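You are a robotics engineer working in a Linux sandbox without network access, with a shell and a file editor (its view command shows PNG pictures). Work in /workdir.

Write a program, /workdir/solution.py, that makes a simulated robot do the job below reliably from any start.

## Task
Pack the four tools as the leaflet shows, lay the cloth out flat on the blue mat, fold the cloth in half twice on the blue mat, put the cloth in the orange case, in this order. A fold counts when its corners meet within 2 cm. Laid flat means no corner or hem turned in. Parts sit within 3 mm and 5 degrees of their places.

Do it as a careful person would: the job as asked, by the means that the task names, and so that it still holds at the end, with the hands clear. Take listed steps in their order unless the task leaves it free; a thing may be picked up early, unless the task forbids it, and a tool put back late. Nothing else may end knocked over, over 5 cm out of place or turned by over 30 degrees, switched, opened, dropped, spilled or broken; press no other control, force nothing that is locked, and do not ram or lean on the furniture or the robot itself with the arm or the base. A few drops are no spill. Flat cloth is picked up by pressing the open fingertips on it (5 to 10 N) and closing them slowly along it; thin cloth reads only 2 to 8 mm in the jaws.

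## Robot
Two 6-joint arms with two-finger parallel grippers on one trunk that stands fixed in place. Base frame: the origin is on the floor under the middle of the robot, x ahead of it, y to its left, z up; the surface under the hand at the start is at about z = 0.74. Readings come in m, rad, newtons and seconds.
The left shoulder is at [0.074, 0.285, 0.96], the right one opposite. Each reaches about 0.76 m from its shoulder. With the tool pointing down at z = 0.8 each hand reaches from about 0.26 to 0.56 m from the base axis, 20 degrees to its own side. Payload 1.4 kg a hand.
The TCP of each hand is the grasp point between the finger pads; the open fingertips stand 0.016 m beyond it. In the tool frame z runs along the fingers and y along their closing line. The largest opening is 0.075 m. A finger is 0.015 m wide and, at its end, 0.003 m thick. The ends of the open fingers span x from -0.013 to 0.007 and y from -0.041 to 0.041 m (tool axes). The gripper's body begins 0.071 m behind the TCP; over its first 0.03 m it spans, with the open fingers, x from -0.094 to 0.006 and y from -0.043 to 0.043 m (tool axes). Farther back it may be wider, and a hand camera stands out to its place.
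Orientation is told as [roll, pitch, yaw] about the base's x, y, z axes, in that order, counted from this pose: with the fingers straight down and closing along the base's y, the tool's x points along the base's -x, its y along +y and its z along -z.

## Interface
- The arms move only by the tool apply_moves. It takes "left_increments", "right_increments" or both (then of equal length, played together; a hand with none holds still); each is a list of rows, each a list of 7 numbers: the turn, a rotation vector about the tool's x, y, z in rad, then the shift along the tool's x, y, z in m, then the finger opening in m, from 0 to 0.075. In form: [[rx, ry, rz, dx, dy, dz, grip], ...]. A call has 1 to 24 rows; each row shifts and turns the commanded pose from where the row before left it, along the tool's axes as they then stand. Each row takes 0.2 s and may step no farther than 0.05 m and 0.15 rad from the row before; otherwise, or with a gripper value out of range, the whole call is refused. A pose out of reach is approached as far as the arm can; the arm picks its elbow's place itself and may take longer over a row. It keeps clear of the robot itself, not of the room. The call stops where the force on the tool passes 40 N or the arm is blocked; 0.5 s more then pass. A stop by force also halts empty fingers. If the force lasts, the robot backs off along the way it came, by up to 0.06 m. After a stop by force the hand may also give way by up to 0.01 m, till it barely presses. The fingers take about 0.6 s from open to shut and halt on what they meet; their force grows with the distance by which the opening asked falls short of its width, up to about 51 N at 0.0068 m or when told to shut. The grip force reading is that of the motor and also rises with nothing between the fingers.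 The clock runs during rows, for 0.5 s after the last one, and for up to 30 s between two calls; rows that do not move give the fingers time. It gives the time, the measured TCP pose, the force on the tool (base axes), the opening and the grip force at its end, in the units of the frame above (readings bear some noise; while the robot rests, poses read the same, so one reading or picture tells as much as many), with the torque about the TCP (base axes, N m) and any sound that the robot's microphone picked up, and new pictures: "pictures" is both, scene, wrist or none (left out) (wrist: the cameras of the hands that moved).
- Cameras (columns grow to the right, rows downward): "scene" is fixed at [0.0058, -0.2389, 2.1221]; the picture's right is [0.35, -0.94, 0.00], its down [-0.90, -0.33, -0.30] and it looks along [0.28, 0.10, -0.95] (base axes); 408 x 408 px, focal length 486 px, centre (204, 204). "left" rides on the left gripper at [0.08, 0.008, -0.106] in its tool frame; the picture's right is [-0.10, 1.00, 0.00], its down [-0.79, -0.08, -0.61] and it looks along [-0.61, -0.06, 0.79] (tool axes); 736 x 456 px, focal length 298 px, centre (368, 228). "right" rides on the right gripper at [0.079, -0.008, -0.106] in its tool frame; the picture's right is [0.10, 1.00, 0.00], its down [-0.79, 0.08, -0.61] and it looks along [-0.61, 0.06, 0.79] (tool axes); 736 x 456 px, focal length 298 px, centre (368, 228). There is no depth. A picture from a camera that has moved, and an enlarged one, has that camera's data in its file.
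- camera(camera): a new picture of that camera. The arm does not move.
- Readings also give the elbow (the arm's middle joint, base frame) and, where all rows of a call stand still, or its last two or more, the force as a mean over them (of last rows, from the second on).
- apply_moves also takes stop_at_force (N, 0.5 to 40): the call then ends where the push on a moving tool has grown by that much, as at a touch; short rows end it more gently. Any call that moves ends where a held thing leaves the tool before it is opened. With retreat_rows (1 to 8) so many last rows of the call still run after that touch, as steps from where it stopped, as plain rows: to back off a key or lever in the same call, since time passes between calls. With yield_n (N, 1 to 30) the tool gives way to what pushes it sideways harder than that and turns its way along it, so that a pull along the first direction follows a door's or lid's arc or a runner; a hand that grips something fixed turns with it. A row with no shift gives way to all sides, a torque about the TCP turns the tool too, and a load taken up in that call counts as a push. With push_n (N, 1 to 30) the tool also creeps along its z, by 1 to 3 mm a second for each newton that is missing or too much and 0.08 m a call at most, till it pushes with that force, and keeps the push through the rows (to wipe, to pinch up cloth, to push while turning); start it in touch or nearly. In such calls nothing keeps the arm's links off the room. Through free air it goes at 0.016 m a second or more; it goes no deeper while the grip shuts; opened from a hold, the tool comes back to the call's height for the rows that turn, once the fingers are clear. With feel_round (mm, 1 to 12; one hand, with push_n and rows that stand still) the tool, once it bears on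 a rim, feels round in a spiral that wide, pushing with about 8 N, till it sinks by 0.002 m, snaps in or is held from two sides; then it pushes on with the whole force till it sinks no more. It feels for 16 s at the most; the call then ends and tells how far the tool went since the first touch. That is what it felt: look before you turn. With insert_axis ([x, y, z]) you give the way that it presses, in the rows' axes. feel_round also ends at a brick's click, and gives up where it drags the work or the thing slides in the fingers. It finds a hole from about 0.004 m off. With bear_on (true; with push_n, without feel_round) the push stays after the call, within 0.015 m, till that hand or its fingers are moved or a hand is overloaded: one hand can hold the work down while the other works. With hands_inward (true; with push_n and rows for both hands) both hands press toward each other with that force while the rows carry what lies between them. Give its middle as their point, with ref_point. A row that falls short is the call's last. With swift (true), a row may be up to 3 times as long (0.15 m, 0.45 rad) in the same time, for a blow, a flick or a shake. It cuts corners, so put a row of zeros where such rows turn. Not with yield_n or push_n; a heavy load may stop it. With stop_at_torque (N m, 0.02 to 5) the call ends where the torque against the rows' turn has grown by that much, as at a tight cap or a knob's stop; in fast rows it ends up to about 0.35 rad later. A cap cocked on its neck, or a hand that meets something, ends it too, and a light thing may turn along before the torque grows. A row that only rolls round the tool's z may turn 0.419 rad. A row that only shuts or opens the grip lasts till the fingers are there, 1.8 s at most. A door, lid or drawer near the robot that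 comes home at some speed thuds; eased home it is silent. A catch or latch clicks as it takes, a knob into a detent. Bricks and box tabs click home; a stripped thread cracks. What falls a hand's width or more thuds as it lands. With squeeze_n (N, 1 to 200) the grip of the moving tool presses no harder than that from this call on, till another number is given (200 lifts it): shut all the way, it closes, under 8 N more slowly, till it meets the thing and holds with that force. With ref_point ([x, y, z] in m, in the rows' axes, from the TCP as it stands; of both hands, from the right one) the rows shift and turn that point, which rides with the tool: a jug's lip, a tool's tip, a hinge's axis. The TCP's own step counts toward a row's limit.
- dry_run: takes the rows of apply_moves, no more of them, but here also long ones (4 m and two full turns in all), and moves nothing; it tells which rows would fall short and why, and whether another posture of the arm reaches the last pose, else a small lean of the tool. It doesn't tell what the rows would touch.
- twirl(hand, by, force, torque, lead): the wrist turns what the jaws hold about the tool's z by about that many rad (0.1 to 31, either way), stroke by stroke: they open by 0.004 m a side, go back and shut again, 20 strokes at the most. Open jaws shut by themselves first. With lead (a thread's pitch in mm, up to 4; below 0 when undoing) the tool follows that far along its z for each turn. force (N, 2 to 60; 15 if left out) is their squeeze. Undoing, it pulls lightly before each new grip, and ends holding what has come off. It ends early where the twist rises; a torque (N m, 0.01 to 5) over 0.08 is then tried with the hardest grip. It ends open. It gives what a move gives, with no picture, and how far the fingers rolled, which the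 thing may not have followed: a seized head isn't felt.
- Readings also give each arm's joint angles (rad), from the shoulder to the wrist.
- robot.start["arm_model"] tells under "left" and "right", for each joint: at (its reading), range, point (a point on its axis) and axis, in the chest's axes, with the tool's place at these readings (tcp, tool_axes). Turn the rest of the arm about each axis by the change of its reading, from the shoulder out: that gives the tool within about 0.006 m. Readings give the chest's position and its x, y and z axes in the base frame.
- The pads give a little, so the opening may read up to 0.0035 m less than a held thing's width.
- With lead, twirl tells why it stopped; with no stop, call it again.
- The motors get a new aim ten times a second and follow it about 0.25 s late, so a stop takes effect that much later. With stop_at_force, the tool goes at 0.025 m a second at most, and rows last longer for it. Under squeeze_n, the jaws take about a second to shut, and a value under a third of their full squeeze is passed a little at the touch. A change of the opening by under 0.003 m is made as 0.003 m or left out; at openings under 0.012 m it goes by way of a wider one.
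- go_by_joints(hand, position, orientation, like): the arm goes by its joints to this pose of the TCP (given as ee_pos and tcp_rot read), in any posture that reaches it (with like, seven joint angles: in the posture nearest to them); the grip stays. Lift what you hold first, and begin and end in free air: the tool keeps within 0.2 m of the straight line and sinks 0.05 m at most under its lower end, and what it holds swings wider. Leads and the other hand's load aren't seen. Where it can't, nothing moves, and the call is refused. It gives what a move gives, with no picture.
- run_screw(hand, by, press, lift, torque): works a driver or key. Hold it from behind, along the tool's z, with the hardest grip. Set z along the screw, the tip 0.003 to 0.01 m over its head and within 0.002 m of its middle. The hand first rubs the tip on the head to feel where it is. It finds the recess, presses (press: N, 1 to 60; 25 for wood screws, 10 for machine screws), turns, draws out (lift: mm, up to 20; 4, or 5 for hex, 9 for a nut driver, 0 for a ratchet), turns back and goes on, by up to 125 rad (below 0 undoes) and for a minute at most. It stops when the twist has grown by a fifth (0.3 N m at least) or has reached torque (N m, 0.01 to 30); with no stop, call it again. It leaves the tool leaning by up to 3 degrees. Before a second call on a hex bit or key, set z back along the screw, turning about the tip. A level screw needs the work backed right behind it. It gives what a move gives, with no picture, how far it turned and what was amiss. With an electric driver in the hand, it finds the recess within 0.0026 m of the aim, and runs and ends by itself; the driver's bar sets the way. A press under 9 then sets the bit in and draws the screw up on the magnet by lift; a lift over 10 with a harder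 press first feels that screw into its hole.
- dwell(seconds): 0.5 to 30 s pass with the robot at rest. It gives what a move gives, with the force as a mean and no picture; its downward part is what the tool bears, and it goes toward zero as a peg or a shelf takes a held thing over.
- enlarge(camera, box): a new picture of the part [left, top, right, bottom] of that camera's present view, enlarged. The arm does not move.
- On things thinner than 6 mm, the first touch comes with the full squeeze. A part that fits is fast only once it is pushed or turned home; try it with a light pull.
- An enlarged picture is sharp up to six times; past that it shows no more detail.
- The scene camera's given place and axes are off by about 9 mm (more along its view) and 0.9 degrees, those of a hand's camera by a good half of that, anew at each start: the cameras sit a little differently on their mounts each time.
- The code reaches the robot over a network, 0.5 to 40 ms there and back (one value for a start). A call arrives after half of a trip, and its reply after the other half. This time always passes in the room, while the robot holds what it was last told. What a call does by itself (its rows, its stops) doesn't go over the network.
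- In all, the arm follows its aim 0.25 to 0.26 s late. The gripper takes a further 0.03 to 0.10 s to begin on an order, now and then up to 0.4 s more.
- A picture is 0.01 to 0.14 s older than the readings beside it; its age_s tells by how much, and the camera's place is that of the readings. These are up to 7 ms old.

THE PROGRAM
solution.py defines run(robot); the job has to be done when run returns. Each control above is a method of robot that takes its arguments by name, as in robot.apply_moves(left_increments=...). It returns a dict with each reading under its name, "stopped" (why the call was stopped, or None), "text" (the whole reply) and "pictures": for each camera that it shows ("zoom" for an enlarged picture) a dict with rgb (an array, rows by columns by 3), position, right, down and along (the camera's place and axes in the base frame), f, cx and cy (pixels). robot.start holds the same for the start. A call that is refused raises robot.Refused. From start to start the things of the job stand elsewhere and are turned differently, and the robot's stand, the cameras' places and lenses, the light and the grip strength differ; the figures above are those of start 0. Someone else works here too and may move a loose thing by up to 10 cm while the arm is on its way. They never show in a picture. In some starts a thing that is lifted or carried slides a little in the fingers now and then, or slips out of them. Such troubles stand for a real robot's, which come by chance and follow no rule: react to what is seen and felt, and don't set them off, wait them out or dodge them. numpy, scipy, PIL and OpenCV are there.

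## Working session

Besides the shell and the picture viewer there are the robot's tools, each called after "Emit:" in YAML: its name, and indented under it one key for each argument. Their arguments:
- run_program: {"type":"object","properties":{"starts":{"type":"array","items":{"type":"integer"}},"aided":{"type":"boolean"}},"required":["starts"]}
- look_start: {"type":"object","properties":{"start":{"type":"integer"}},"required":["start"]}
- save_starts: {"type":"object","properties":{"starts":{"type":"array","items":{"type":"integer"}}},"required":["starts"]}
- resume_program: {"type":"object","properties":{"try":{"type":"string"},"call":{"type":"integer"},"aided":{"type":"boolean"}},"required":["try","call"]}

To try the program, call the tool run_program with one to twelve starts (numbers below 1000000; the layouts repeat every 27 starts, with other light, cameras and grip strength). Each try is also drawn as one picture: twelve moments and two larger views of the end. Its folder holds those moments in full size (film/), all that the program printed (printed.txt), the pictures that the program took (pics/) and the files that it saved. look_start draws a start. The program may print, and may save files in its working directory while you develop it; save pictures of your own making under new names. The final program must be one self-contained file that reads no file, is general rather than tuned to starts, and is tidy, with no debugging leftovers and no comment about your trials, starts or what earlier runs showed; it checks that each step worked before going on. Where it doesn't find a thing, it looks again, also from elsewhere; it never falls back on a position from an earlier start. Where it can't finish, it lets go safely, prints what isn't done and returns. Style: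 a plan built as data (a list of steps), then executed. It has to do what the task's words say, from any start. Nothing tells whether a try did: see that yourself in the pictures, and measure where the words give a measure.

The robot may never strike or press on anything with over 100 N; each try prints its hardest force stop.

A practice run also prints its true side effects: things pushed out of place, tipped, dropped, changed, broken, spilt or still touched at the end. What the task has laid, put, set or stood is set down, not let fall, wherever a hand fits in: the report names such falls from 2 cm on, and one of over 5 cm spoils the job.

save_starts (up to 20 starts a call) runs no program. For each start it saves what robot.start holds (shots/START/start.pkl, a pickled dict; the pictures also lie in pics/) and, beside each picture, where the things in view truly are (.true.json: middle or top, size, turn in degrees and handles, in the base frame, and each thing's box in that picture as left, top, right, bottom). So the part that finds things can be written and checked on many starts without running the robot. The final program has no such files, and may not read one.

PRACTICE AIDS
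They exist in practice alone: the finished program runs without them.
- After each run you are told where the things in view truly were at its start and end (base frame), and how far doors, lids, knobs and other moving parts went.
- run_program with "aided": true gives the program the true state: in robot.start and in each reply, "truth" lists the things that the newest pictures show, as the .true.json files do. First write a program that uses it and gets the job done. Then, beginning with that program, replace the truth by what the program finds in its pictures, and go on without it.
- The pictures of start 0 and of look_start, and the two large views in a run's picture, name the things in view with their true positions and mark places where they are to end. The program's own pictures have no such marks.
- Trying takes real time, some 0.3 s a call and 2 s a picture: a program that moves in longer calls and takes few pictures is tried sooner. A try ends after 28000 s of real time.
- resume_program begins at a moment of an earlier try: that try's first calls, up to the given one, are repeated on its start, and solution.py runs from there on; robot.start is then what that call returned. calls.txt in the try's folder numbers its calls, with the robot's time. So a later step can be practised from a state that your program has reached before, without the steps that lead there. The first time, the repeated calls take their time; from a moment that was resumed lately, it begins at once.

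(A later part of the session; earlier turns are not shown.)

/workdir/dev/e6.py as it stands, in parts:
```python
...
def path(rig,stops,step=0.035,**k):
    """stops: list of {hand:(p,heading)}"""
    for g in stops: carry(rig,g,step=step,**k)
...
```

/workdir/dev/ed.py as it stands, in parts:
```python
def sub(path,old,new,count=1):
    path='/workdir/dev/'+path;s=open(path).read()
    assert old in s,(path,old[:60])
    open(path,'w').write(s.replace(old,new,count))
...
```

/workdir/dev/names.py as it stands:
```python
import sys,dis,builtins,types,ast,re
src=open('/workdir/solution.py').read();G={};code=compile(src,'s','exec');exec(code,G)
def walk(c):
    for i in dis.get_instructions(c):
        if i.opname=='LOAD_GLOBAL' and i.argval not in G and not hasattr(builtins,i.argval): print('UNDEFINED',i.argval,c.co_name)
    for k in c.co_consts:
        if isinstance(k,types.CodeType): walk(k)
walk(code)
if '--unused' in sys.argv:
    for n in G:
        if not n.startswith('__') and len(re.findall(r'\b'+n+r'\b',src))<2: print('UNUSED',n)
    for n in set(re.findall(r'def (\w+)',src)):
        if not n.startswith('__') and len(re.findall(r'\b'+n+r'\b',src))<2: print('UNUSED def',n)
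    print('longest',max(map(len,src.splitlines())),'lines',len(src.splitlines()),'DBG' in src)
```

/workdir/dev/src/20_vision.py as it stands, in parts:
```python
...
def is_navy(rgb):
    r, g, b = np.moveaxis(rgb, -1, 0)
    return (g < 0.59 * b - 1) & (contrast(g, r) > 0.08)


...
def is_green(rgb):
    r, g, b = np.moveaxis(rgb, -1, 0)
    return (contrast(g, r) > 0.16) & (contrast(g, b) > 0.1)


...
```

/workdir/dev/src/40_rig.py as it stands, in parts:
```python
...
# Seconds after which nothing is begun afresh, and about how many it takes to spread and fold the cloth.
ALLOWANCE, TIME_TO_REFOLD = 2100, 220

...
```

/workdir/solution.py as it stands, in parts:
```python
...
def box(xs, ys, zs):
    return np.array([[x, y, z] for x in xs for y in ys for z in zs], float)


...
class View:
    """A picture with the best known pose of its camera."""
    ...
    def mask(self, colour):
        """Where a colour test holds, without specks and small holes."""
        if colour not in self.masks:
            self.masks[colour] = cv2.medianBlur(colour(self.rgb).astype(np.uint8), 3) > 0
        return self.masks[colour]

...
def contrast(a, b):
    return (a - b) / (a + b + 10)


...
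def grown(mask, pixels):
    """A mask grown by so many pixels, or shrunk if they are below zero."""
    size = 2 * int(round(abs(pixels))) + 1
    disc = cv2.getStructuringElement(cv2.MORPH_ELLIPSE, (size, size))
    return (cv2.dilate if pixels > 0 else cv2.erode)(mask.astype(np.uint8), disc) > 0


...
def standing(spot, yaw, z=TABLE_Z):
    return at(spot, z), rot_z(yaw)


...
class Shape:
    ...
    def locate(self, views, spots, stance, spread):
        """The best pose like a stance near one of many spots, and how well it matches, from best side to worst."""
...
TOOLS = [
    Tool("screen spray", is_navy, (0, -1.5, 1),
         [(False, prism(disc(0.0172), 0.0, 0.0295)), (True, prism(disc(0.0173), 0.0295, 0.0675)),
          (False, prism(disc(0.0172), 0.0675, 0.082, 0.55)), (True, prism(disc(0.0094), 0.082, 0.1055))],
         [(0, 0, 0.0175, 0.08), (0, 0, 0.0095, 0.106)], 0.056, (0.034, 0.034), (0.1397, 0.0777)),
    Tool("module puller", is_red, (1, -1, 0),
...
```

```bash
cd /workdir/dev; cat src/75_fold.py; cat src/80_plan.py
```

```text
# ------------------------------------------------ folding and stowing the cloth

# How far and how high the spine of the folded cloth is drawn over the mat.
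DRAWING_ARC = ((0.005, 0.045), (0.02, 0.065), (0.045, 0.063), (0.075, 0.043), (0.105, 0.012))

# A folded cloth: the side of its last fold, its breadth, and how much too broad and how blunt its outline may be.
Fold = collections.namedtuple("Fold", "ahead breadth excess bluntness")
ONCE, TWICE = Fold(SLANT, CLOTH, 0.0135, 0.0115), Fold(SPINEWARD, CLOTH / 2, 0.0085, (0.0095, 0.012, 0.02, 0.0095))


def untidiness(sheet, fold):
    """How far the outline is from that of a folded cloth whose corners meet; up to one, the fold is neat."""
    square = sheet.square(fold.ahead)
    sides = unit(np.roll(square, -1, 0) - square)
    run, across = np.array([sides[0], left_of(sides[0])]) @ (sheet.rim - square[0]).T
    flaws = ((np.ptp(across[run < 0.085]) - fold.breadth) / fold.excess, abs(np.ptp(run) - 0.158) / 0.014,
             np.abs(wrap(bearing(sides[2:]) - bearing(sides[0]), np.pi / 2)).sum() / 0.12,
             (norm(sheet.rim - square[:, None]).min(1) / fold.bluntness).max(),
             abs(2 * sheet.area * CLOTH / fold.breadth - 0.985) / 0.055)
    DBG.log("untidy", np.round(flaws, 2), round(sheet.area, 3))  #dbg
    return max(flaws)


def watch_fold(rig, fold):
    rig.sheet = watch_mat(rig)
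    DBG.cloth("once" if fold is ONCE else "twice"); DBG.checkpoint(sheet_views=[v.n for v in rig.sheet.views])  #dbg
    return untidiness(rig.sheet, fold)


def check_fold(rig, fold):
    """Make sure that a fold is neat; a doubtful one may pass only when there is no time to fold afresh."""
    flaw = watch_fold(rig, fold)
    if flaw > (1 if rig.time < ALLOWANCE - TIME_TO_REFOLD else 2):
        raise Trouble("the fold is not neat")
    if flaw > 1:
        print("The corners of a fold may lie over 2 cm apart, and there is no time to fold afresh.")


def lay_doubled(rig, site, way):
    """Lay the cloth, which hangs from its middle line, on a site, with that line toward way."""
    depth = CLOTH / 2 - 0.015
    end = site + (depth - CLOTH / 4) * way
    lay_out(rig, depth, end - (depth + 0.04) * way, end, left_of(way), doubled=True)


def fold_once(rig):
    """Lift the cloth by its middle line and lay it down doubled, at a slant that lets both hands get at it again."""
    pinches = []
    for hand, side in (("right", 0), ("left", 2)):
        spot, inward = rig.sheet.side_middle(AHEAD, side)
        can_turn = abs(wrap(bearing(inward) + bearing(SLANT) - bearing(spot - shoulder(hand)[:2]))) < 2.1
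        pinches.append(Pinch(hand, spot + 0.014 * inward, left_of(inward), (2 if can_turn else -2) * inward, play=0.1, leeway=0.0))
    take_cloth(rig, rig.sheet, pinches, [(WIDE, FIRM)], exactly=True)
    DBG.cloth("pinched")  #dbg
    half = (np.abs(left_of(SLANT)) / 2 + SLANT / 4) * CLOTH
    lay_doubled(rig, site_on_mat(rig, [0.42, 0.02 + rig.mat[1] / 3], half, margin=0.009), SLANT)
    topple_ridge(rig, SIDE, SLANT)


def edge_seen(view, spot, inward, level=MAT_Z):
    """Where the cloth begins on the line through a spot, and how much of it is bare up to an upper layer's edge."""
    lanes, steps = np.linspace(-0.016, 0.016, 17), np.arange(-0.035, 0.06, 0.0004)
    pixels = view.pixels(at(spot + lanes[:, None, None] * left_of(inward) + steps[:, None] * inward, level))
    first = ndimage.median_filter((view.sample(is_yellowish(view.rgb), pixels) > 0.5).argmax(1), 5)
    if first.min() == 0:
        raise Trouble("the cloth has been moved")
    shade = np.log(view.sample(cv2.blur(view.rgb[..., :2].sum(-1), (5, 1)), pixels) + 10)
    line = np.abs(ndimage.convolve1d(shade, np.r_[0.5, [0] * 3, -1, [0] * 3, 0.5])).clip(0, 0.06)
    inside = np.arange(8, 50)
    line = np.take_along_axis(line, np.minimum(first[:, None] + inside, len(steps) - 1), 1)
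    ends = [functools.reduce(lambda score, lane: ndimage.maximum_filter1d(score, 5) + lane, line[::way]) for way in (1, -1)]
    DBG.log("line", [round(0.4 * inside[end.argmax()], 1) for end in ends], round(ends[0].max() / len(lanes), 3), round(float(np.median(line)), 3))  #dbg
    bare = 0.0004 * min(inside[end.argmax()] for end in ends) * (ends[0].max() > 0.04 * len(lanes))
    return spot + np.percentile(steps[first], 75) * inward, bare


class Stance:
    """Open fingertips that stand at the cloth's rim and close along it. Their toe is the side that faces outward."""

    def __init__(self, rig, hand, spot, inward):
        self.rig, self.hand, self.arm, self.spot, self.inward = rig, hand, rig.arms[hand], spot, inward

    def toe_offset(self, R):
        """The way from the TCP to the toe, or to the point under it if the heel is lower."""
        toe = -np.sign(R[:2, 0] @ self.inward) * TOE
        return R @ [toe, 0.0, TIP] - max(2 * toe * R[2, 0], 0) * UP

    @property
    def toe(self):
        return self.arm.pose[0] + self.toe_offset(self.arm.pose[1])

    def pose(self, toe, R):
        return at(toe, MAT_Z) - self.toe_offset(R), R

    def sight(self):
        """How far the toe stands inside the rim, and how far the upper layer ends inside it."""
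        toe = self.toe
        rim, bare = edge_seen(self.rig.look(self.hand, closely=True), toe[:2], self.inward, toe[2] - 0.001)
        DBG.log("toe", self.hand, np.round([(toe[:2] - rim) @ self.inward, (toe[:2] - self.spot) @ left_of(self.inward), (rim - self.spot) @ self.inward, bare, toe[2] - MAT_Z], 4) * 1000, np.round(np.degrees(attitude(self.arm.pose[1]))))  #dbg
        return (toe[:2] - rim) @ self.inward, bare

    def take(self, R, newtons, depth, layered=False):
        """From above, set the toe down at a depth inside the rim, or inside the upper layer's edge."""
        target = edge_seen(self.rig.look(self.hand, learn=False), self.spot, self.inward)[0] + depth * self.inward
        for _ in range(6):
            press_down(self.rig, {self.hand: self.pose(target, R)}, newtons)
            inside, bare = self.sight()
            error = np.array([inside - depth - layered * bare, (self.toe[:2] - self.spot) @ left_of(self.inward)])
            if abs(error[0]) < 0.0018 and abs(error[1]) < 0.003:
                return inside
            target = target - 0.75 * np.clip(error, -0.012, 0.012) @ [self.inward, left_of(self.inward)]
        raise Trouble("the fingers find no footing at the cloth's rim")

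    def step_on_lower_layer(self, on_heel, on_toe):
        """Draw the upper layer back with the heel till the toe is over the lower one, and rock onto the toe."""
        inside = self.take(on_heel, 5.0, -0.0055, layered=True)
        target = self.toe[:2]
        for _ in range(6):
            if inside > 0.0012:
                break
            target = target + (0.0025 - inside) * self.inward
            self.rig.go(self.hand, *self.arm.pressing(*self.pose(target, on_heel), 5.0, 2.0 * self.inward), step=0.005, rest=1)
            inside = self.sight()[0]
        DBG.cloth("bared")  #dbg
        self.rig.go(self.hand, *self.arm.pressing(*self.pose(self.toe[:2], on_toe), FIRM), rows=5, rest=1)
        if self.sight()[0] < -0.0015:
            raise Trouble("the lower layer could not be bared")


def fold_again(rig):
    """Lift the doubled cloth by its short middle line and lay it down in four layers.

    A pinch takes only the layer that it stands on and what lies above, so one hand must stand on the lower layer.
    """
    middles = {"right": rig.sheet.side_middle(SLANT, 3), "left": rig.sheet.side_middle(SLANT, 1)}
    edge, crease = (Stance(rig, hand, spot + 0.004 * left_of(SLANT), inward) for hand, (spot, inward) in middles.items())
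    poses = plan_pinches(rig, rig.sheet, [
        Pinch(stance.hand, stance.spot + 0.01 * stance.inward, left_of(stance.inward), weight * stance.inward, play=0.1, leeway=0.0, tilt=tilt)
        for stance, weight, tilt in ((edge, 9, 0.5), (crease, 3, 0.25))], WIDE, force=FIRM)
    if poses is None:
        raise Trouble("the hands have no room at the doubled cloth")
    on_heel, (p, R), aside = aim(attitude(poses["right"][1])[0], -0.1), poses["left"], rot_z(0.4)
    rig.travel({"right": (edge.pose(edge.spot, on_heel)[0] + 0.035 * UP, on_heel, WIDE),
                "left": (shoulder("left") + aside @ (p - shoulder("left")) + 0.05 * UP, aside @ R, WIDE)}, rest=1)
    edge.step_on_lower_layer(on_heel, poses["right"][1])
    rig.go("left", p + 0.05 * UP, R)
    for depth in (0.0025, 0.005, 0.008):
        rig.go("left", p + 0.03 * UP, R, WIDE, rest=1)
        crease.take(R, FIRM, depth)
        close_on_cloth(rig, poses, dict.fromkeys(poses, np.zeros(3)), WIDE, FIRM)
        rig.shift(poses, 0.025 * UP, step=0.02, rest=1)
        poses = {"left": (p, R)}
        if rig.arms["left"].holding:
            break
    view = rig.look("right", learn=False)
    beneath = place((*edge.spot, bearing(edge.inward)), box(np.linspace(0.012, 0.022, 5), np.linspace(-0.015, 0.015, 9), (MAT_Z,)))
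    left_behind = view.sample(is_yellowish(view.rgb), view.pixels(beneath)).mean()
    DBG.log("beneath", round(left_behind, 2), [arm.opening for arm in rig.arms.values()]); DBG.cloth("pinched"); rig.look("left", learn=False)  #dbg
    if left_behind > 0.45 or not all(arm.holding for arm in rig.arms.values()):
        raise Trouble("the doubled cloth could not be pinched")
    site = site_on_mat(rig, [max(rig.mat[0] - 0.075, 0.345), 0.06 + 0.7 * rig.mat[1]], CLOTH / 4 + 0.03, margin=0.01)
    lay_doubled(rig, site, SPINEWARD)
    topple_ridge(rig, SIDE, SPINEWARD)


def stroke_cloth(rig, hand, spot, shift, pin, force=3.5):
    """Press on the top layer at a spot and draw it along by a shift, while the other hand pins the cloth."""
    arm, way, other = rig.arms[hand], unit(shift), rig.arms[OTHER[hand]]
    poses = plan_pinches(rig, rig.sheet, [Pinch(name, where, way, play=3.0, leeway=0.0)
                                          for name, where in ((hand, spot), (other.hand, pin))], 0.0)
    if poses is None:
        raise Trouble("the hands have no room at the folded cloth")
    rig.travel({name: (p + 0.04 * UP, R, 0.0) for name, (p, R) in poses.items()})
    press_down(rig, poses, force)
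    p, R = poses[other.hand]
    rig.go(other.hand, *other.pressing(at(other.pose[0], p[2]), R, 9.0, -way))
    p, R = poses[hand]
    target = goal = arm.pose[0][:2] + shift
    for _ in range(3):
        rig.go(hand, *arm.pressing(at(target, p[2]), R, force, 0.6 * force * way), step=0.008, rest=1)
        short = goal - arm.pose[0][:2]
        DBG.log("stroked", np.round(short @ np.array([way, left_of(way)]).T * 1000, 1))  #dbg
        if short @ way < 0.005:
            break
        target = target + 0.8 * short
    rig.shift([hand], 0.03 * UP, step=0.025)
    rig.shift(poses, 0.04 * UP, step=0.025)


def smooth_packet(rig):
    """Stroke the top layer of the folded cloth taut toward its corners."""
    if watch_fold(rig, TWICE) > 2.5:
        raise Trouble("the fold is not neat")
    corner, far = rig.sheet.square(SPINEWARD)[[0, 3]] + 0.022 * SPINEWARD
    way = unit(corner - far)
    stroke_cloth(rig, "right", corner - 0.04 * way, 0.027 * way, far + 0.022 * way)
    DBG.cloth("smoothed")  #dbg


def take_spine(rig, sheet, width=0.034, bank=0.9):
    """Bank the right hand, push its lower finger along the mat to the folded cloth's spine, and shut it there."""
    def pose(angles, inside, height=0.0):
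        R = aim(*parts(angles))
        lower_tip = turned(R, np.array([0.0, 0.0, TIP]) - np.sign(R[..., 2, 1:2]) * [0.0, width / 2 + 0.0035, 0.0])
        return at(spine + inside * inward, MAT_Z + height) - lower_tip + TOE * np.abs(R[..., 2, :1]) * UP, R

    def cost(angles):
        postures = np.array([arm.joints_for(*pose(angles, *where)) for where in ((-0.015, 0.03), (0.012, 0.0))])
        return (norm((angles - wanted) / [0.5, 0.3, 0.5]) ** 2
                + 6 * rig.lack({"right": postures}, width, gap=0.014, slack=0.05).max(0) ** 2)

    arm, (spine, inward) = rig.arms["right"], sheet.side_middle(SPINEWARD, 1)
    wanted = np.array([bearing(-left_of(inward)), 0.0, bank])
    angles = minimise(cost, [wanted], 0.2)
    DBG.log("scoop", np.round(np.degrees(angles - wanted)), round(cost(angles), 2))  #dbg
    rig.travel({"right": (*pose(angles, -0.015, 0.035), width)}, rest=1)
    sheet.trimmed([rig.look("right", learn=False)], 0.85)
    press_down(rig, {"right": pose(angles, -0.012)}, 2.5)
    inside = 0.012
    for _ in range(3):
        rig.go("right", *arm.pressing(*pose(angles, inside), 2.5, 2.0 * inward), step=0.007, rest=1)
        short = (pose(angles, 0.004)[0] - arm.pose[0])[:2] @ inward
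        DBG.log("slid", round(short, 4))  #dbg
        if short < 0.004:
            break
        inside += min(short, 0.012)
    rig.set_grip("right", 0.0, rest=2)
    rig.carry([{"right": (arm.tip + at(0.008 * inward, 0.025), (angles[0], 0, 0.3))}], step=0.02, rest=1)
    if not arm.holding:
        raise Trouble("the folded cloth could not be pinched")
    return inward


def let_spine_go(rig):
    rig.shift(["right"], np.zeros(3), grip=0.03, rows=2, rest=1)
    rig.shift(["right"], 0.08 * UP, step=0.018)


def draw_packet(rig):
    """Draw the folded cloth over the mat by its raised spine, which takes the slack out of the lower layers."""
    rig.park("left")
    arm, inward = rig.arms["right"], take_spine(rig, rig.sheet)
    start, heading = arm.tip[:2], attitude(arm.pose[1])[0]
    DBG.cloth("taken")  #dbg
    carry_cloth(rig, [{"right": (at(start - run * inward, MAT_Z + height), heading)} for run, height in DRAWING_ARC], step=0.018)
    let_spine_go(rig)
    DBG.cloth("drawn out")  #dbg


def stow_cloth(rig):
    """Draw the folded cloth by its spine over the rim into the case, so low that it trails flat."""
    rig.park("left")
    find_case(rig)
    middle, inward = rig.poses[CASE.name][0][:2], take_spine(rig, rig.sheet)
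    rig.look("right", learn=False); DBG.cloth("taken")  #dbg
    arm, way, drag = rig.arms["right"], -left_of(AHEAD), 0.12
    tail, last_tail = arm.tip[:2] + drag * inward, middle + (CLOTH / 4 - 0.01 - drag) * way
    reach = norm(last_tail - tail)
    curve = interpolate.CubicHermiteSpline([0, 1], [tail, last_tail], [-0.7 * reach * inward, 1.3 * reach * way])
    heading, stops = attitude(arm.pose[1])[0] - bearing(-inward), []
    for share in np.linspace(0, 1, 16)[1:]:
        forward_way = unit(curve(share, 1))
        spot = curve(share) + drag * forward_way
        height = np.interp((spot - middle) @ way, [-0.19, -0.13, -0.03, 0.03, 0.06], [0.04, 0.07, 0.075, 0.045, 0.012])
        stops.append({"right": (at(spot, MAT_Z + height), heading + bearing(forward_way))})
    carry_cloth(rig, stops, step=0.018)
    let_spine_go(rig)
    DBG.cloth("stowed")  #dbg


def check_case(rig):
    """Make sure that the cloth lies folded on the case's floor."""
    p, R = pose = rig.poses[CASE.name]
    walls = [carried(box((x - half_x, x + half_x), (y - half_y, y + half_y), (0, top - TABLE_Z)), *pose)
             for (x, y), (half_x, half_y), top in CASE_WALLS]
    spots, views = patch_of_table(p[:2] + [0.02, 0.0], 0.11, 0.09), []
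    for _ in range(3):
        views.append(rig.survey("right", spots, (0.22, 0.35), upright=2, away_from=[view.p for view in views]))
    sheet = Sheet([view.behind(walls) for view in views], FLOOR_Z + 0.004)
    DBG.log("incase", np.round(np.abs((at(sheet.rim, 0.0) - p) @ R)[:, :2].max(0), 3)); sheet.sides(-left_of(AHEAD))  #dbg
    if np.abs((at(sheet.rim, 0.0) - p) @ R)[:, :2].max() > 0.11 or not 0.21 < sheet.area < 0.32:
        raise Trouble("the cloth does not lie folded in the case")


def check_tools(rig):
    """Make sure that all tools are still down in their pockets."""
    spots, views = [chained(rig.poses[CASE.name], tool.pocket)[0] + rise * UP for tool in TOOLS for rise in (0, tool.height)], []
    astray = TOOLS
    while astray and len(views) < 3:
        views.append(rig.survey("right", spots, (0.25, 0.45), lowest=0.92, away_from=[view.p for view in views]))
        astray = [tool for tool in astray if not is_packed(rig, tool, views[-1:])]
    if astray:
        raise Trouble("not in its pocket: " + ", ".join(tool.name for tool in astray))


# ------------------------------------------------------------------ the plan

# If a step fails, the work goes on from so many steps back; it ends once that step's tries or the time are used up.
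Step = collections.namedtuple("Step", "name action back tries")
PLAN = [Step("get to know the mat and the arms", calibrate, 0, 3),
        Step("find the leaflet", find_leaflet, 0, 3),
        Step("find the case", find_case, 0, 3),
        Step("find the tools", find_tools, 0, 3),
        *[Step("pack the " + tool.name, functools.partial(pack_tool, tool=tool), 0, 2) for tool in TOOLS],
        Step("lay the cloth out flat", spread_cloth, 0, 4),
        Step("fold the cloth once", fold_once, 1, 12),
        Step("check the first fold", functools.partial(check_fold, fold=ONCE), 2, 15),
        Step("fold the cloth again", fold_again, 1, 20),
        Step("smooth the folded cloth", smooth_packet, 4, 12),
        Step("draw the folded cloth straight", draw_packet, 1, 6),
        Step("check the second fold", functools.partial(check_fold, fold=TWICE), 6, 12),
        Step("put the cloth in the case", stow_cloth, 1, 6),
        Step("check the cloth in the case", check_case, 8, 3),
        Step("check the tools in the case", check_tools, 0, 2)]


def let_go(rig):
    """Set down what the hands hold of the cloth; if they cannot get to the mat, open them where they are."""
    try:
        put_cloth_down(rig)
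    except Trouble:
        for hand, arm in rig.arms.items():
            rig.set_grip(hand, max(arm.grip, WIDE), rest=1)


def run(robot):
    rig, index, failures = Rig(robot), 0, collections.Counter()
    rig, index = DBG.begin(rig, robot)  #dbg
    while index < len(PLAN):
        step = PLAN[index]
        try:
            step.action(rig)
            index += 1
        except Exception as trouble:
            DBG.log("TROUBLE", repr(trouble), where(trouble)); DBG.cloth("failed")  #dbg
            print("Could not %s: %s." % (step.name, trouble))
            let_go(rig)
            failures[step.name] += 1
            if failures[step.name] == step.tries or rig.time > ALLOWANCE:
                print("Not done: %s." % "; ".join(step.name for step in PLAN[index:]))
                return
            index -= step.back
    print("All done.")
```

```bash
cd /workdir; cat runs/077_start5*/printed.txt | cut -c1-110 | sort | uniq -c | sort -rn | head -24; cd dev; cat > q_br.py <<'E'
import sys, json, glob, numpy as np, cv2
sys.path.insert(0,'/workdir')
import solution as S
from PIL import Image
def load(f):
    d=json.load(open(f[:-4]+'.json')); d['rgb']=np.array(Image.open(f).convert('RGB')); return d
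R='/workdir/runs/077_start511/pics/'
g=S.View(load(R+'000_right.png')).gain
fs=sorted(glob.glob(R+'*_right.png'))
T=S.TOOLS[2]; tiles=[]
for f in fs[-14:-2]:
    v=S.View(load(f),g); m=v.mask(S.is_green)
    im=np.clip(v.rgb*1.2,0,255).astype(np.uint8); im[m]=(255,0,255)
    cv2.putText(im,f[-13:-10]+' %d z%.2f'%(m.sum(),v.p[2]),(10,40),0,1.2,(255,255,0),2)
    tiles.append(cv2.resize(im,None,fx=.55,fy=.55,interpolation=cv2.INTER_AREA))
Image.fromarray(np.vstack([np.hstack(tiles[i:i+4]) for i in (0,4,8)])).save('q1.png')
E
python q_br.py
```

```text
     19 Could not check the first fold: the fold is not neat.
      8 Could not fold the cloth again: the doubled cloth could not be pinched.
      7 Could not check the second fold: the fold is not neat.
      6 All done.
      3 Could not smooth the folded cloth: the fold is not neat.
      3 Could not find the tools: not to be seen: screen spray.
      2 Not done: lay the cloth out flat; fold the cloth once; check the first fold; fold the cloth again; smooth the 
      2 Could not pack the dusting brush: the dusting brush could not be packed.
      2 Could not lay the cloth out flat: the cloth does not lie flat.
      2 Could not fold the cloth again: the fingers find no footing at the cloth's rim.
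      2 Could not check the tools in the case: not in its pocket: screen spray.
      1 The corners of a fold may lie over 2 cm apart, and there is no time to fold afresh.
      1 Not done: pack the dusting brush; pack the pocket torch; lay the cloth out flat; fold the cloth once; check th
      1 Not done: fold the cloth again; smooth the folded cloth; draw the folded cloth straight; check the second fold
      1 Not done: find the tools; pack the screen spray; pack the module puller; pack the dusting brush; pack the pock
      1 Not done: check the tools in the case.
```

View /workdir/dev/q1.png

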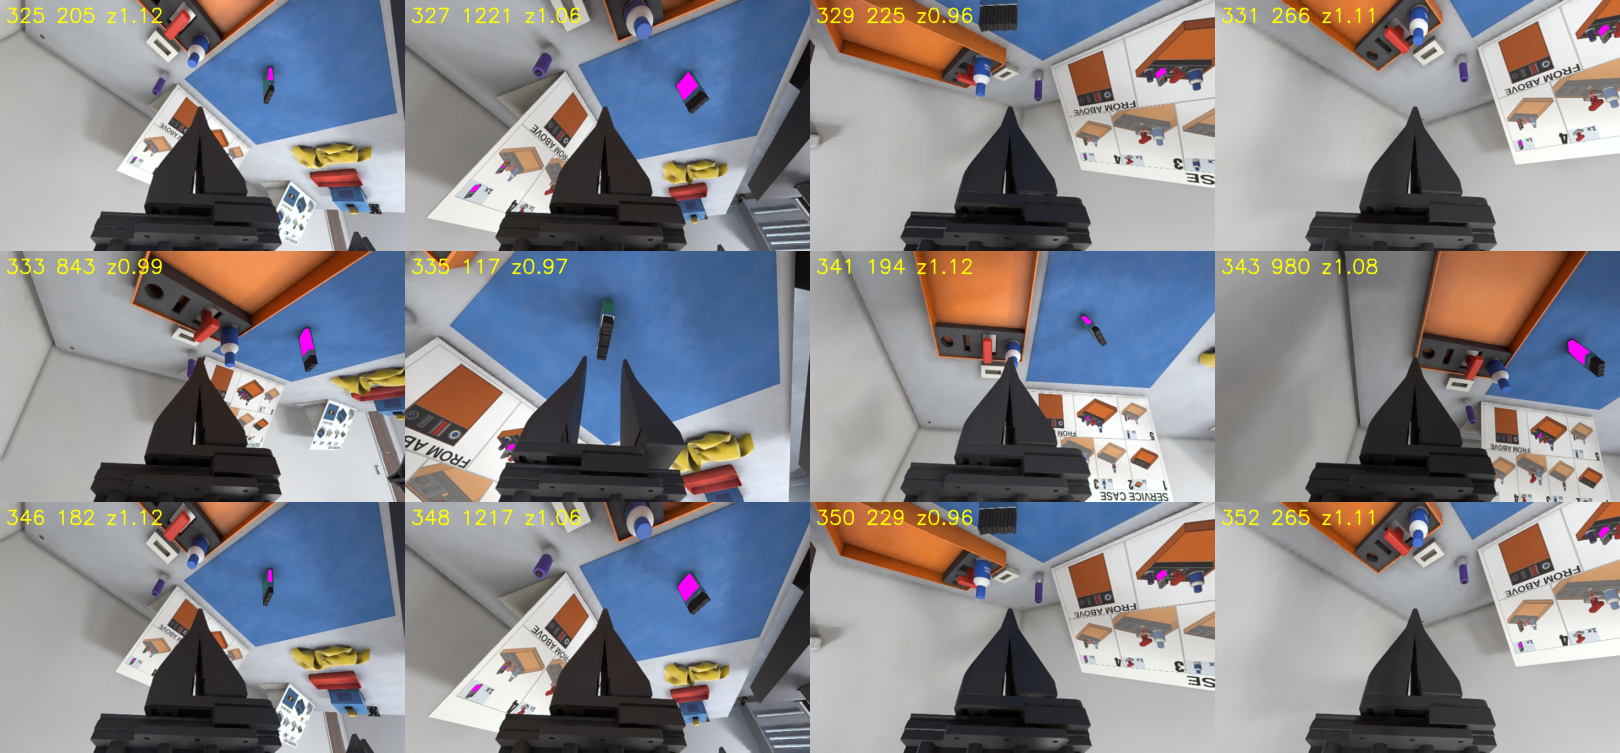

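```bash
cd /workdir/dev; grep -n "is_navy\|is_green" src/*.py; cat > q_br2.py <<'E'
import sys, json, glob, numpy as np, cv2
sys.path.insert(0,'/workdir')
import solution as S
from solution import contrast, grown
from PIL import Image
def load(f):
    d=json.load(open(f[:-4]+'.json')); d['rgb']=np.array(Image.open(f).convert('RGB')); return d
def navy2(rgb):
    r, g, b = np.moveaxis(rgb, -1, 0)
    deep = cv2.medianBlur(((g < 0.59 * b - 1) & (contrast(g, r) > 0.08)).astype(np.uint8), 3)
    return grown(deep, 2) & (g < 0.63 * b) & (contrast(g, r) > 0.06) | grown(deep, 1) & (g < 0.7 * b)
def navy3(rgb):
    r, g, b = np.moveaxis(rgb, -1, 0)
    deep = cv2.medianBlur(((g < 0.59 * b - 1) & (contrast(g, r) > 0.08)).astype(np.uint8), 3)
    return grown(deep, 1) & (g < 0.72 * b)
def green2(rgb):
    r, g, b = np.moveaxis(rgb, -1, 0)
    return (contrast(g, r) > 0.16) & (contrast(g, b) > -0.03)
R='/workdir/runs/077_start511/pics/'
g=S.View(load(R+'000_right.png')).gain
v=S.View(load(R+'335_right.png'),g)
for y in range(88,116,4):
    c=v.rgb[y,368]; print(y,np.round(c),round(contrast(c[1],c[0]),2),round(contrast(c[1],c[2]),2))
tiles=[]
for n in ('335','325','341','327'):
    v=S.View(load(R+n+'_right.png'),g); im=np.clip(v.rgb*1.2,0,255).astype(np.uint8); im[v.mask(green2)]=(255,0,255); tiles.append(im)
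Image.fromarray(np.vstack([np.hstack(tiles[:2]),np.hstack(tiles[2:])])).save('q1.png')
spots=S.box(np.arange(0.25,0.8,0.005),np.arange(-0.6,0.0,0.005),(0,))[:,:2]
T=S.TOOLS[0]
for st,sl in ((506,slice(11,17)),(508,slice(-6,None)),(501,slice(-2,None)),(510,slice(11,14)),(502,slice(11,14))):
    R='/workdir/runs/077_start%d/pics/'%st
    g=S.View(load(R+'000_right.png')).gain
    for f in sorted(glob.glob(R+'*_right.png'),key=lambda f:int(f.split('/')[-1].split('_')[0]))[sl]:
        out=[]
        for col in (S.is_navy,navy2,navy3):
            T.colour=col; v=S.View(load(f),g)
            pose,sc=T.locate([v],spots,S.standing((0,0),0.0,0.0),S.STANDING)
            out.append('%s %.2f'%(None if pose is None else np.round(pose[0][:2],3),sc[0]))
        print(st,f[-14:],' | '.join(out))
E
timeout 100 python q_br2.py
```

```text
src/20_vision.py:109:def is_navy(rgb):
src/20_vision.py:119:def is_green(rgb):
src/50_things.py:168:    Tool("screen spray", is_navy, (0, -1.5, 1),
src/50_things.py:176:    Tool("dusting brush", is_green, (-1, 1, 0),
88 [28. 59. 58.] 0.33 0.01
92 [29. 65. 59.] 0.35 0.05
96 [30. 70. 61.] 0.36 0.06
100 [31. 72. 61.] 0.37 0.08
104 [31. 74. 63.] 0.37 0.08
108 [32. 75. 64.] 0.37 0.07
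112 [38. 63. 93.] 0.23 -0.18
506 /046_right.png [ 0.706 -0.34 ] 0.65 | [ 0.705 -0.34 ] 0.83 | [ 0.705 -0.34 ] 0.80
506 /050_right.png [ 0.723 -0.349] 0.61 | [ 0.722 -0.349] 0.80 | [ 0.723 -0.349] 0.79
506 /052_right.png [ 0.708 -0.342] 0.63 | [ 0.708 -0.342] 0.83 | [ 0.708 -0.342] 0.81
506 /055_right.png [ 0.631 -0.289] 0.30 | [ 0.632 -0.292] 0.45 | [ 0.631 -0.291] 0.44
506 /058_right.png [ 0.669 -0.319] 0.31 | [ 0.668 -0.319] 0.51 | [ 0.668 -0.319] 0.47
506 /061_right.png [ 0.705 -0.336] 0.51 | [ 0.708 -0.335] 0.75 | [ 0.707 -0.336] 0.69
508 1107_right.png [ 0.428 -0.345] 0.21 | [ 0.427 -0.347] 0.39 | [ 0.428 -0.347] 0.32
508 1109_right.png [ 0.428 -0.346] 0.09 | [ 0.428 -0.346] 0.18 | [ 0.428 -0.346] 0.13
508 1111_right.png [ 0.428 -0.348] 0.57 | [ 0.428 -0.348] 0.75 | [ 0.428 -0.348] 0.69
508 1113_right.png [ 0.428 -0.347] 0.34 | [ 0.427 -0.347] 0.53 | [ 0.427 -0.347] 0.46
508 1115_right.png [ 0.428 -0.346] 0.11 | [ 0.428 -0.346] 0.25 | [ 0.428 -0.346] 0.17
508 1117_right.png [ 0.428 -0.348] 0.53 | [ 0.428 -0.348] 0.69 | [ 0.428 -0.348] 0.64
501 /593_right.png [ 0.423 -0.247] 0.38 | [ 0.423 -0.247] 0.59 | [ 0.423 -0.247] 0.51
501 /595_right.png [ 0.424 -0.253] 0.75 | [ 0.424 -0.252] 0.89 | [ 0.424 -0.252] 0.88
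510 /045_right.png [ 0.495 -0.29 ] 0.15 | [ 0.501 -0.303] 0.20 | [ 0.501 -0.303] 0.20
510 /049_right.png [ 0.535 -0.378] 0.72 | [ 0.535 -0.378] 0.85 | [ 0.535 -0.378] 0.85
510 /051_right.png [ 0.543 -0.382] 0.82 | [ 0.542 -0.382] 0.95 | [ 0.542 -0.382] 0.95
502 /046_right.png [ 0.65  -0.316] 0.12 | [ 0.65  -0.316] 0.12 | [ 0.65  -0.316] 0.12
502 /050_right.png [ 0.74  -0.294] 0.85 | [ 0.74  -0.294] 0.96 | [ 0.74  -0.294] 0.98
502 /052_right.png [ 0.718 -0.283] 0.72 | [ 0.717 -0.283] 0.89 | [ 0.717 -0.283] 0.89
```

View /workdir/dev/q1.png

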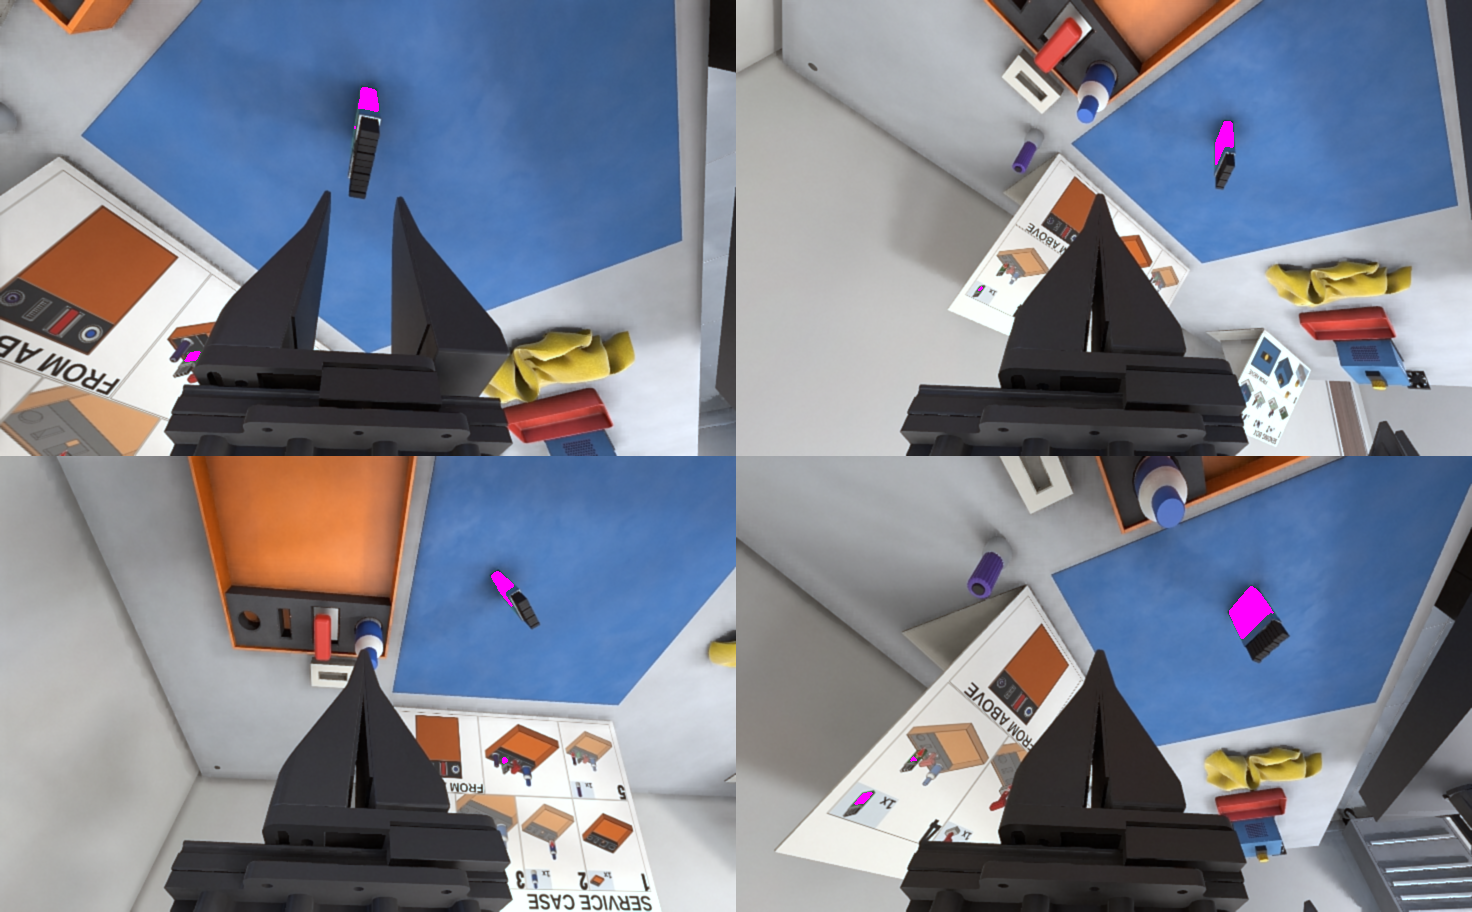

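```bash
cd /workdir/dev; cat > p78.py <<'E'
from ed import *
sub('src/20_vision.py','''def is_navy(rgb):
    r, g, b = np.moveaxis(rgb, -1, 0)
    return (g < 0.59 * b - 1) & (contrast(g, r) > 0.08)
''','''def is_navy(rgb):
    """A blue that is deeper than the mat's, with its paler rim."""
    r, g, b = np.moveaxis(rgb, -1, 0)
    deep = cv2.medianBlur(((g < 0.59 * b - 1) & (contrast(g, r) > 0.08)).astype(np.uint8), 3)
    return (grown(deep, 2) & (g < 0.63 * b) & (contrast(g, r) > 0.06)) | (grown(deep, 1) & (g < 0.7 * b))
''')
sub('src/20_vision.py','''    return (contrast(g, r) > 0.16) & (contrast(g, b) > 0.1)''','''    return (contrast(g, r) > 0.16) & (contrast(g, b) > -0.03)''')
sub('src/40_rig.py','ALLOWANCE, TIME_TO_REFOLD = 2100, 220','ALLOWANCE, TIME_TO_REFOLD = 5000, 220')
E
python p78.py && python build.py --lib && python build.py --final && python wrap.py && python names.py --unused; cp ../solution.py final_078.py; diff final_077.py final_078.py; sed -i 's/^ALLOWANCE, TIME_TO_REFOLD = 5000, 220/ALLOWANCE, TIME_TO_REFOLD = 850, 220/' ../solution.py; grep -n -B2 "^ALLOWANCE" ../solution.py; cd ..; python -c "import solution"
```

```text
longest 120 lines 2649 False
385a386
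>     """A blue that is deeper than the mat's, with its paler rim."""
387c388,389
<     return (g < 0.59 * b - 1) & (contrast(g, r) > 0.08)
---
>     deep = cv2.medianBlur(((g < 0.59 * b - 1) & (contrast(g, r) > 0.08)).astype(np.uint8), 3)
>     return (grown(deep, 2) & (g < 0.63 * b) & (contrast(g, r) > 0.06)) | (grown(deep, 1) & (g < 0.7 * b))
397c399
<     return (contrast(g, r) > 0.16) & (contrast(g, b) > 0.1)
---
>     return (contrast(g, r) > 0.16) & (contrast(g, b) > -0.03)
652c654
< ALLOWANCE, TIME_TO_REFOLD = 2100, 220
---
> ALLOWANCE, TIME_TO_REFOLD = 5000, 220
652-FINGERTIP_WINDOW = [245, 120, 491, 272]
653-# Seconds after which nothing is begun afresh, and about how many it takes to spread and fold the cloth.
654:ALLOWANCE, TIME_TO_REFOLD = 850, 220
```

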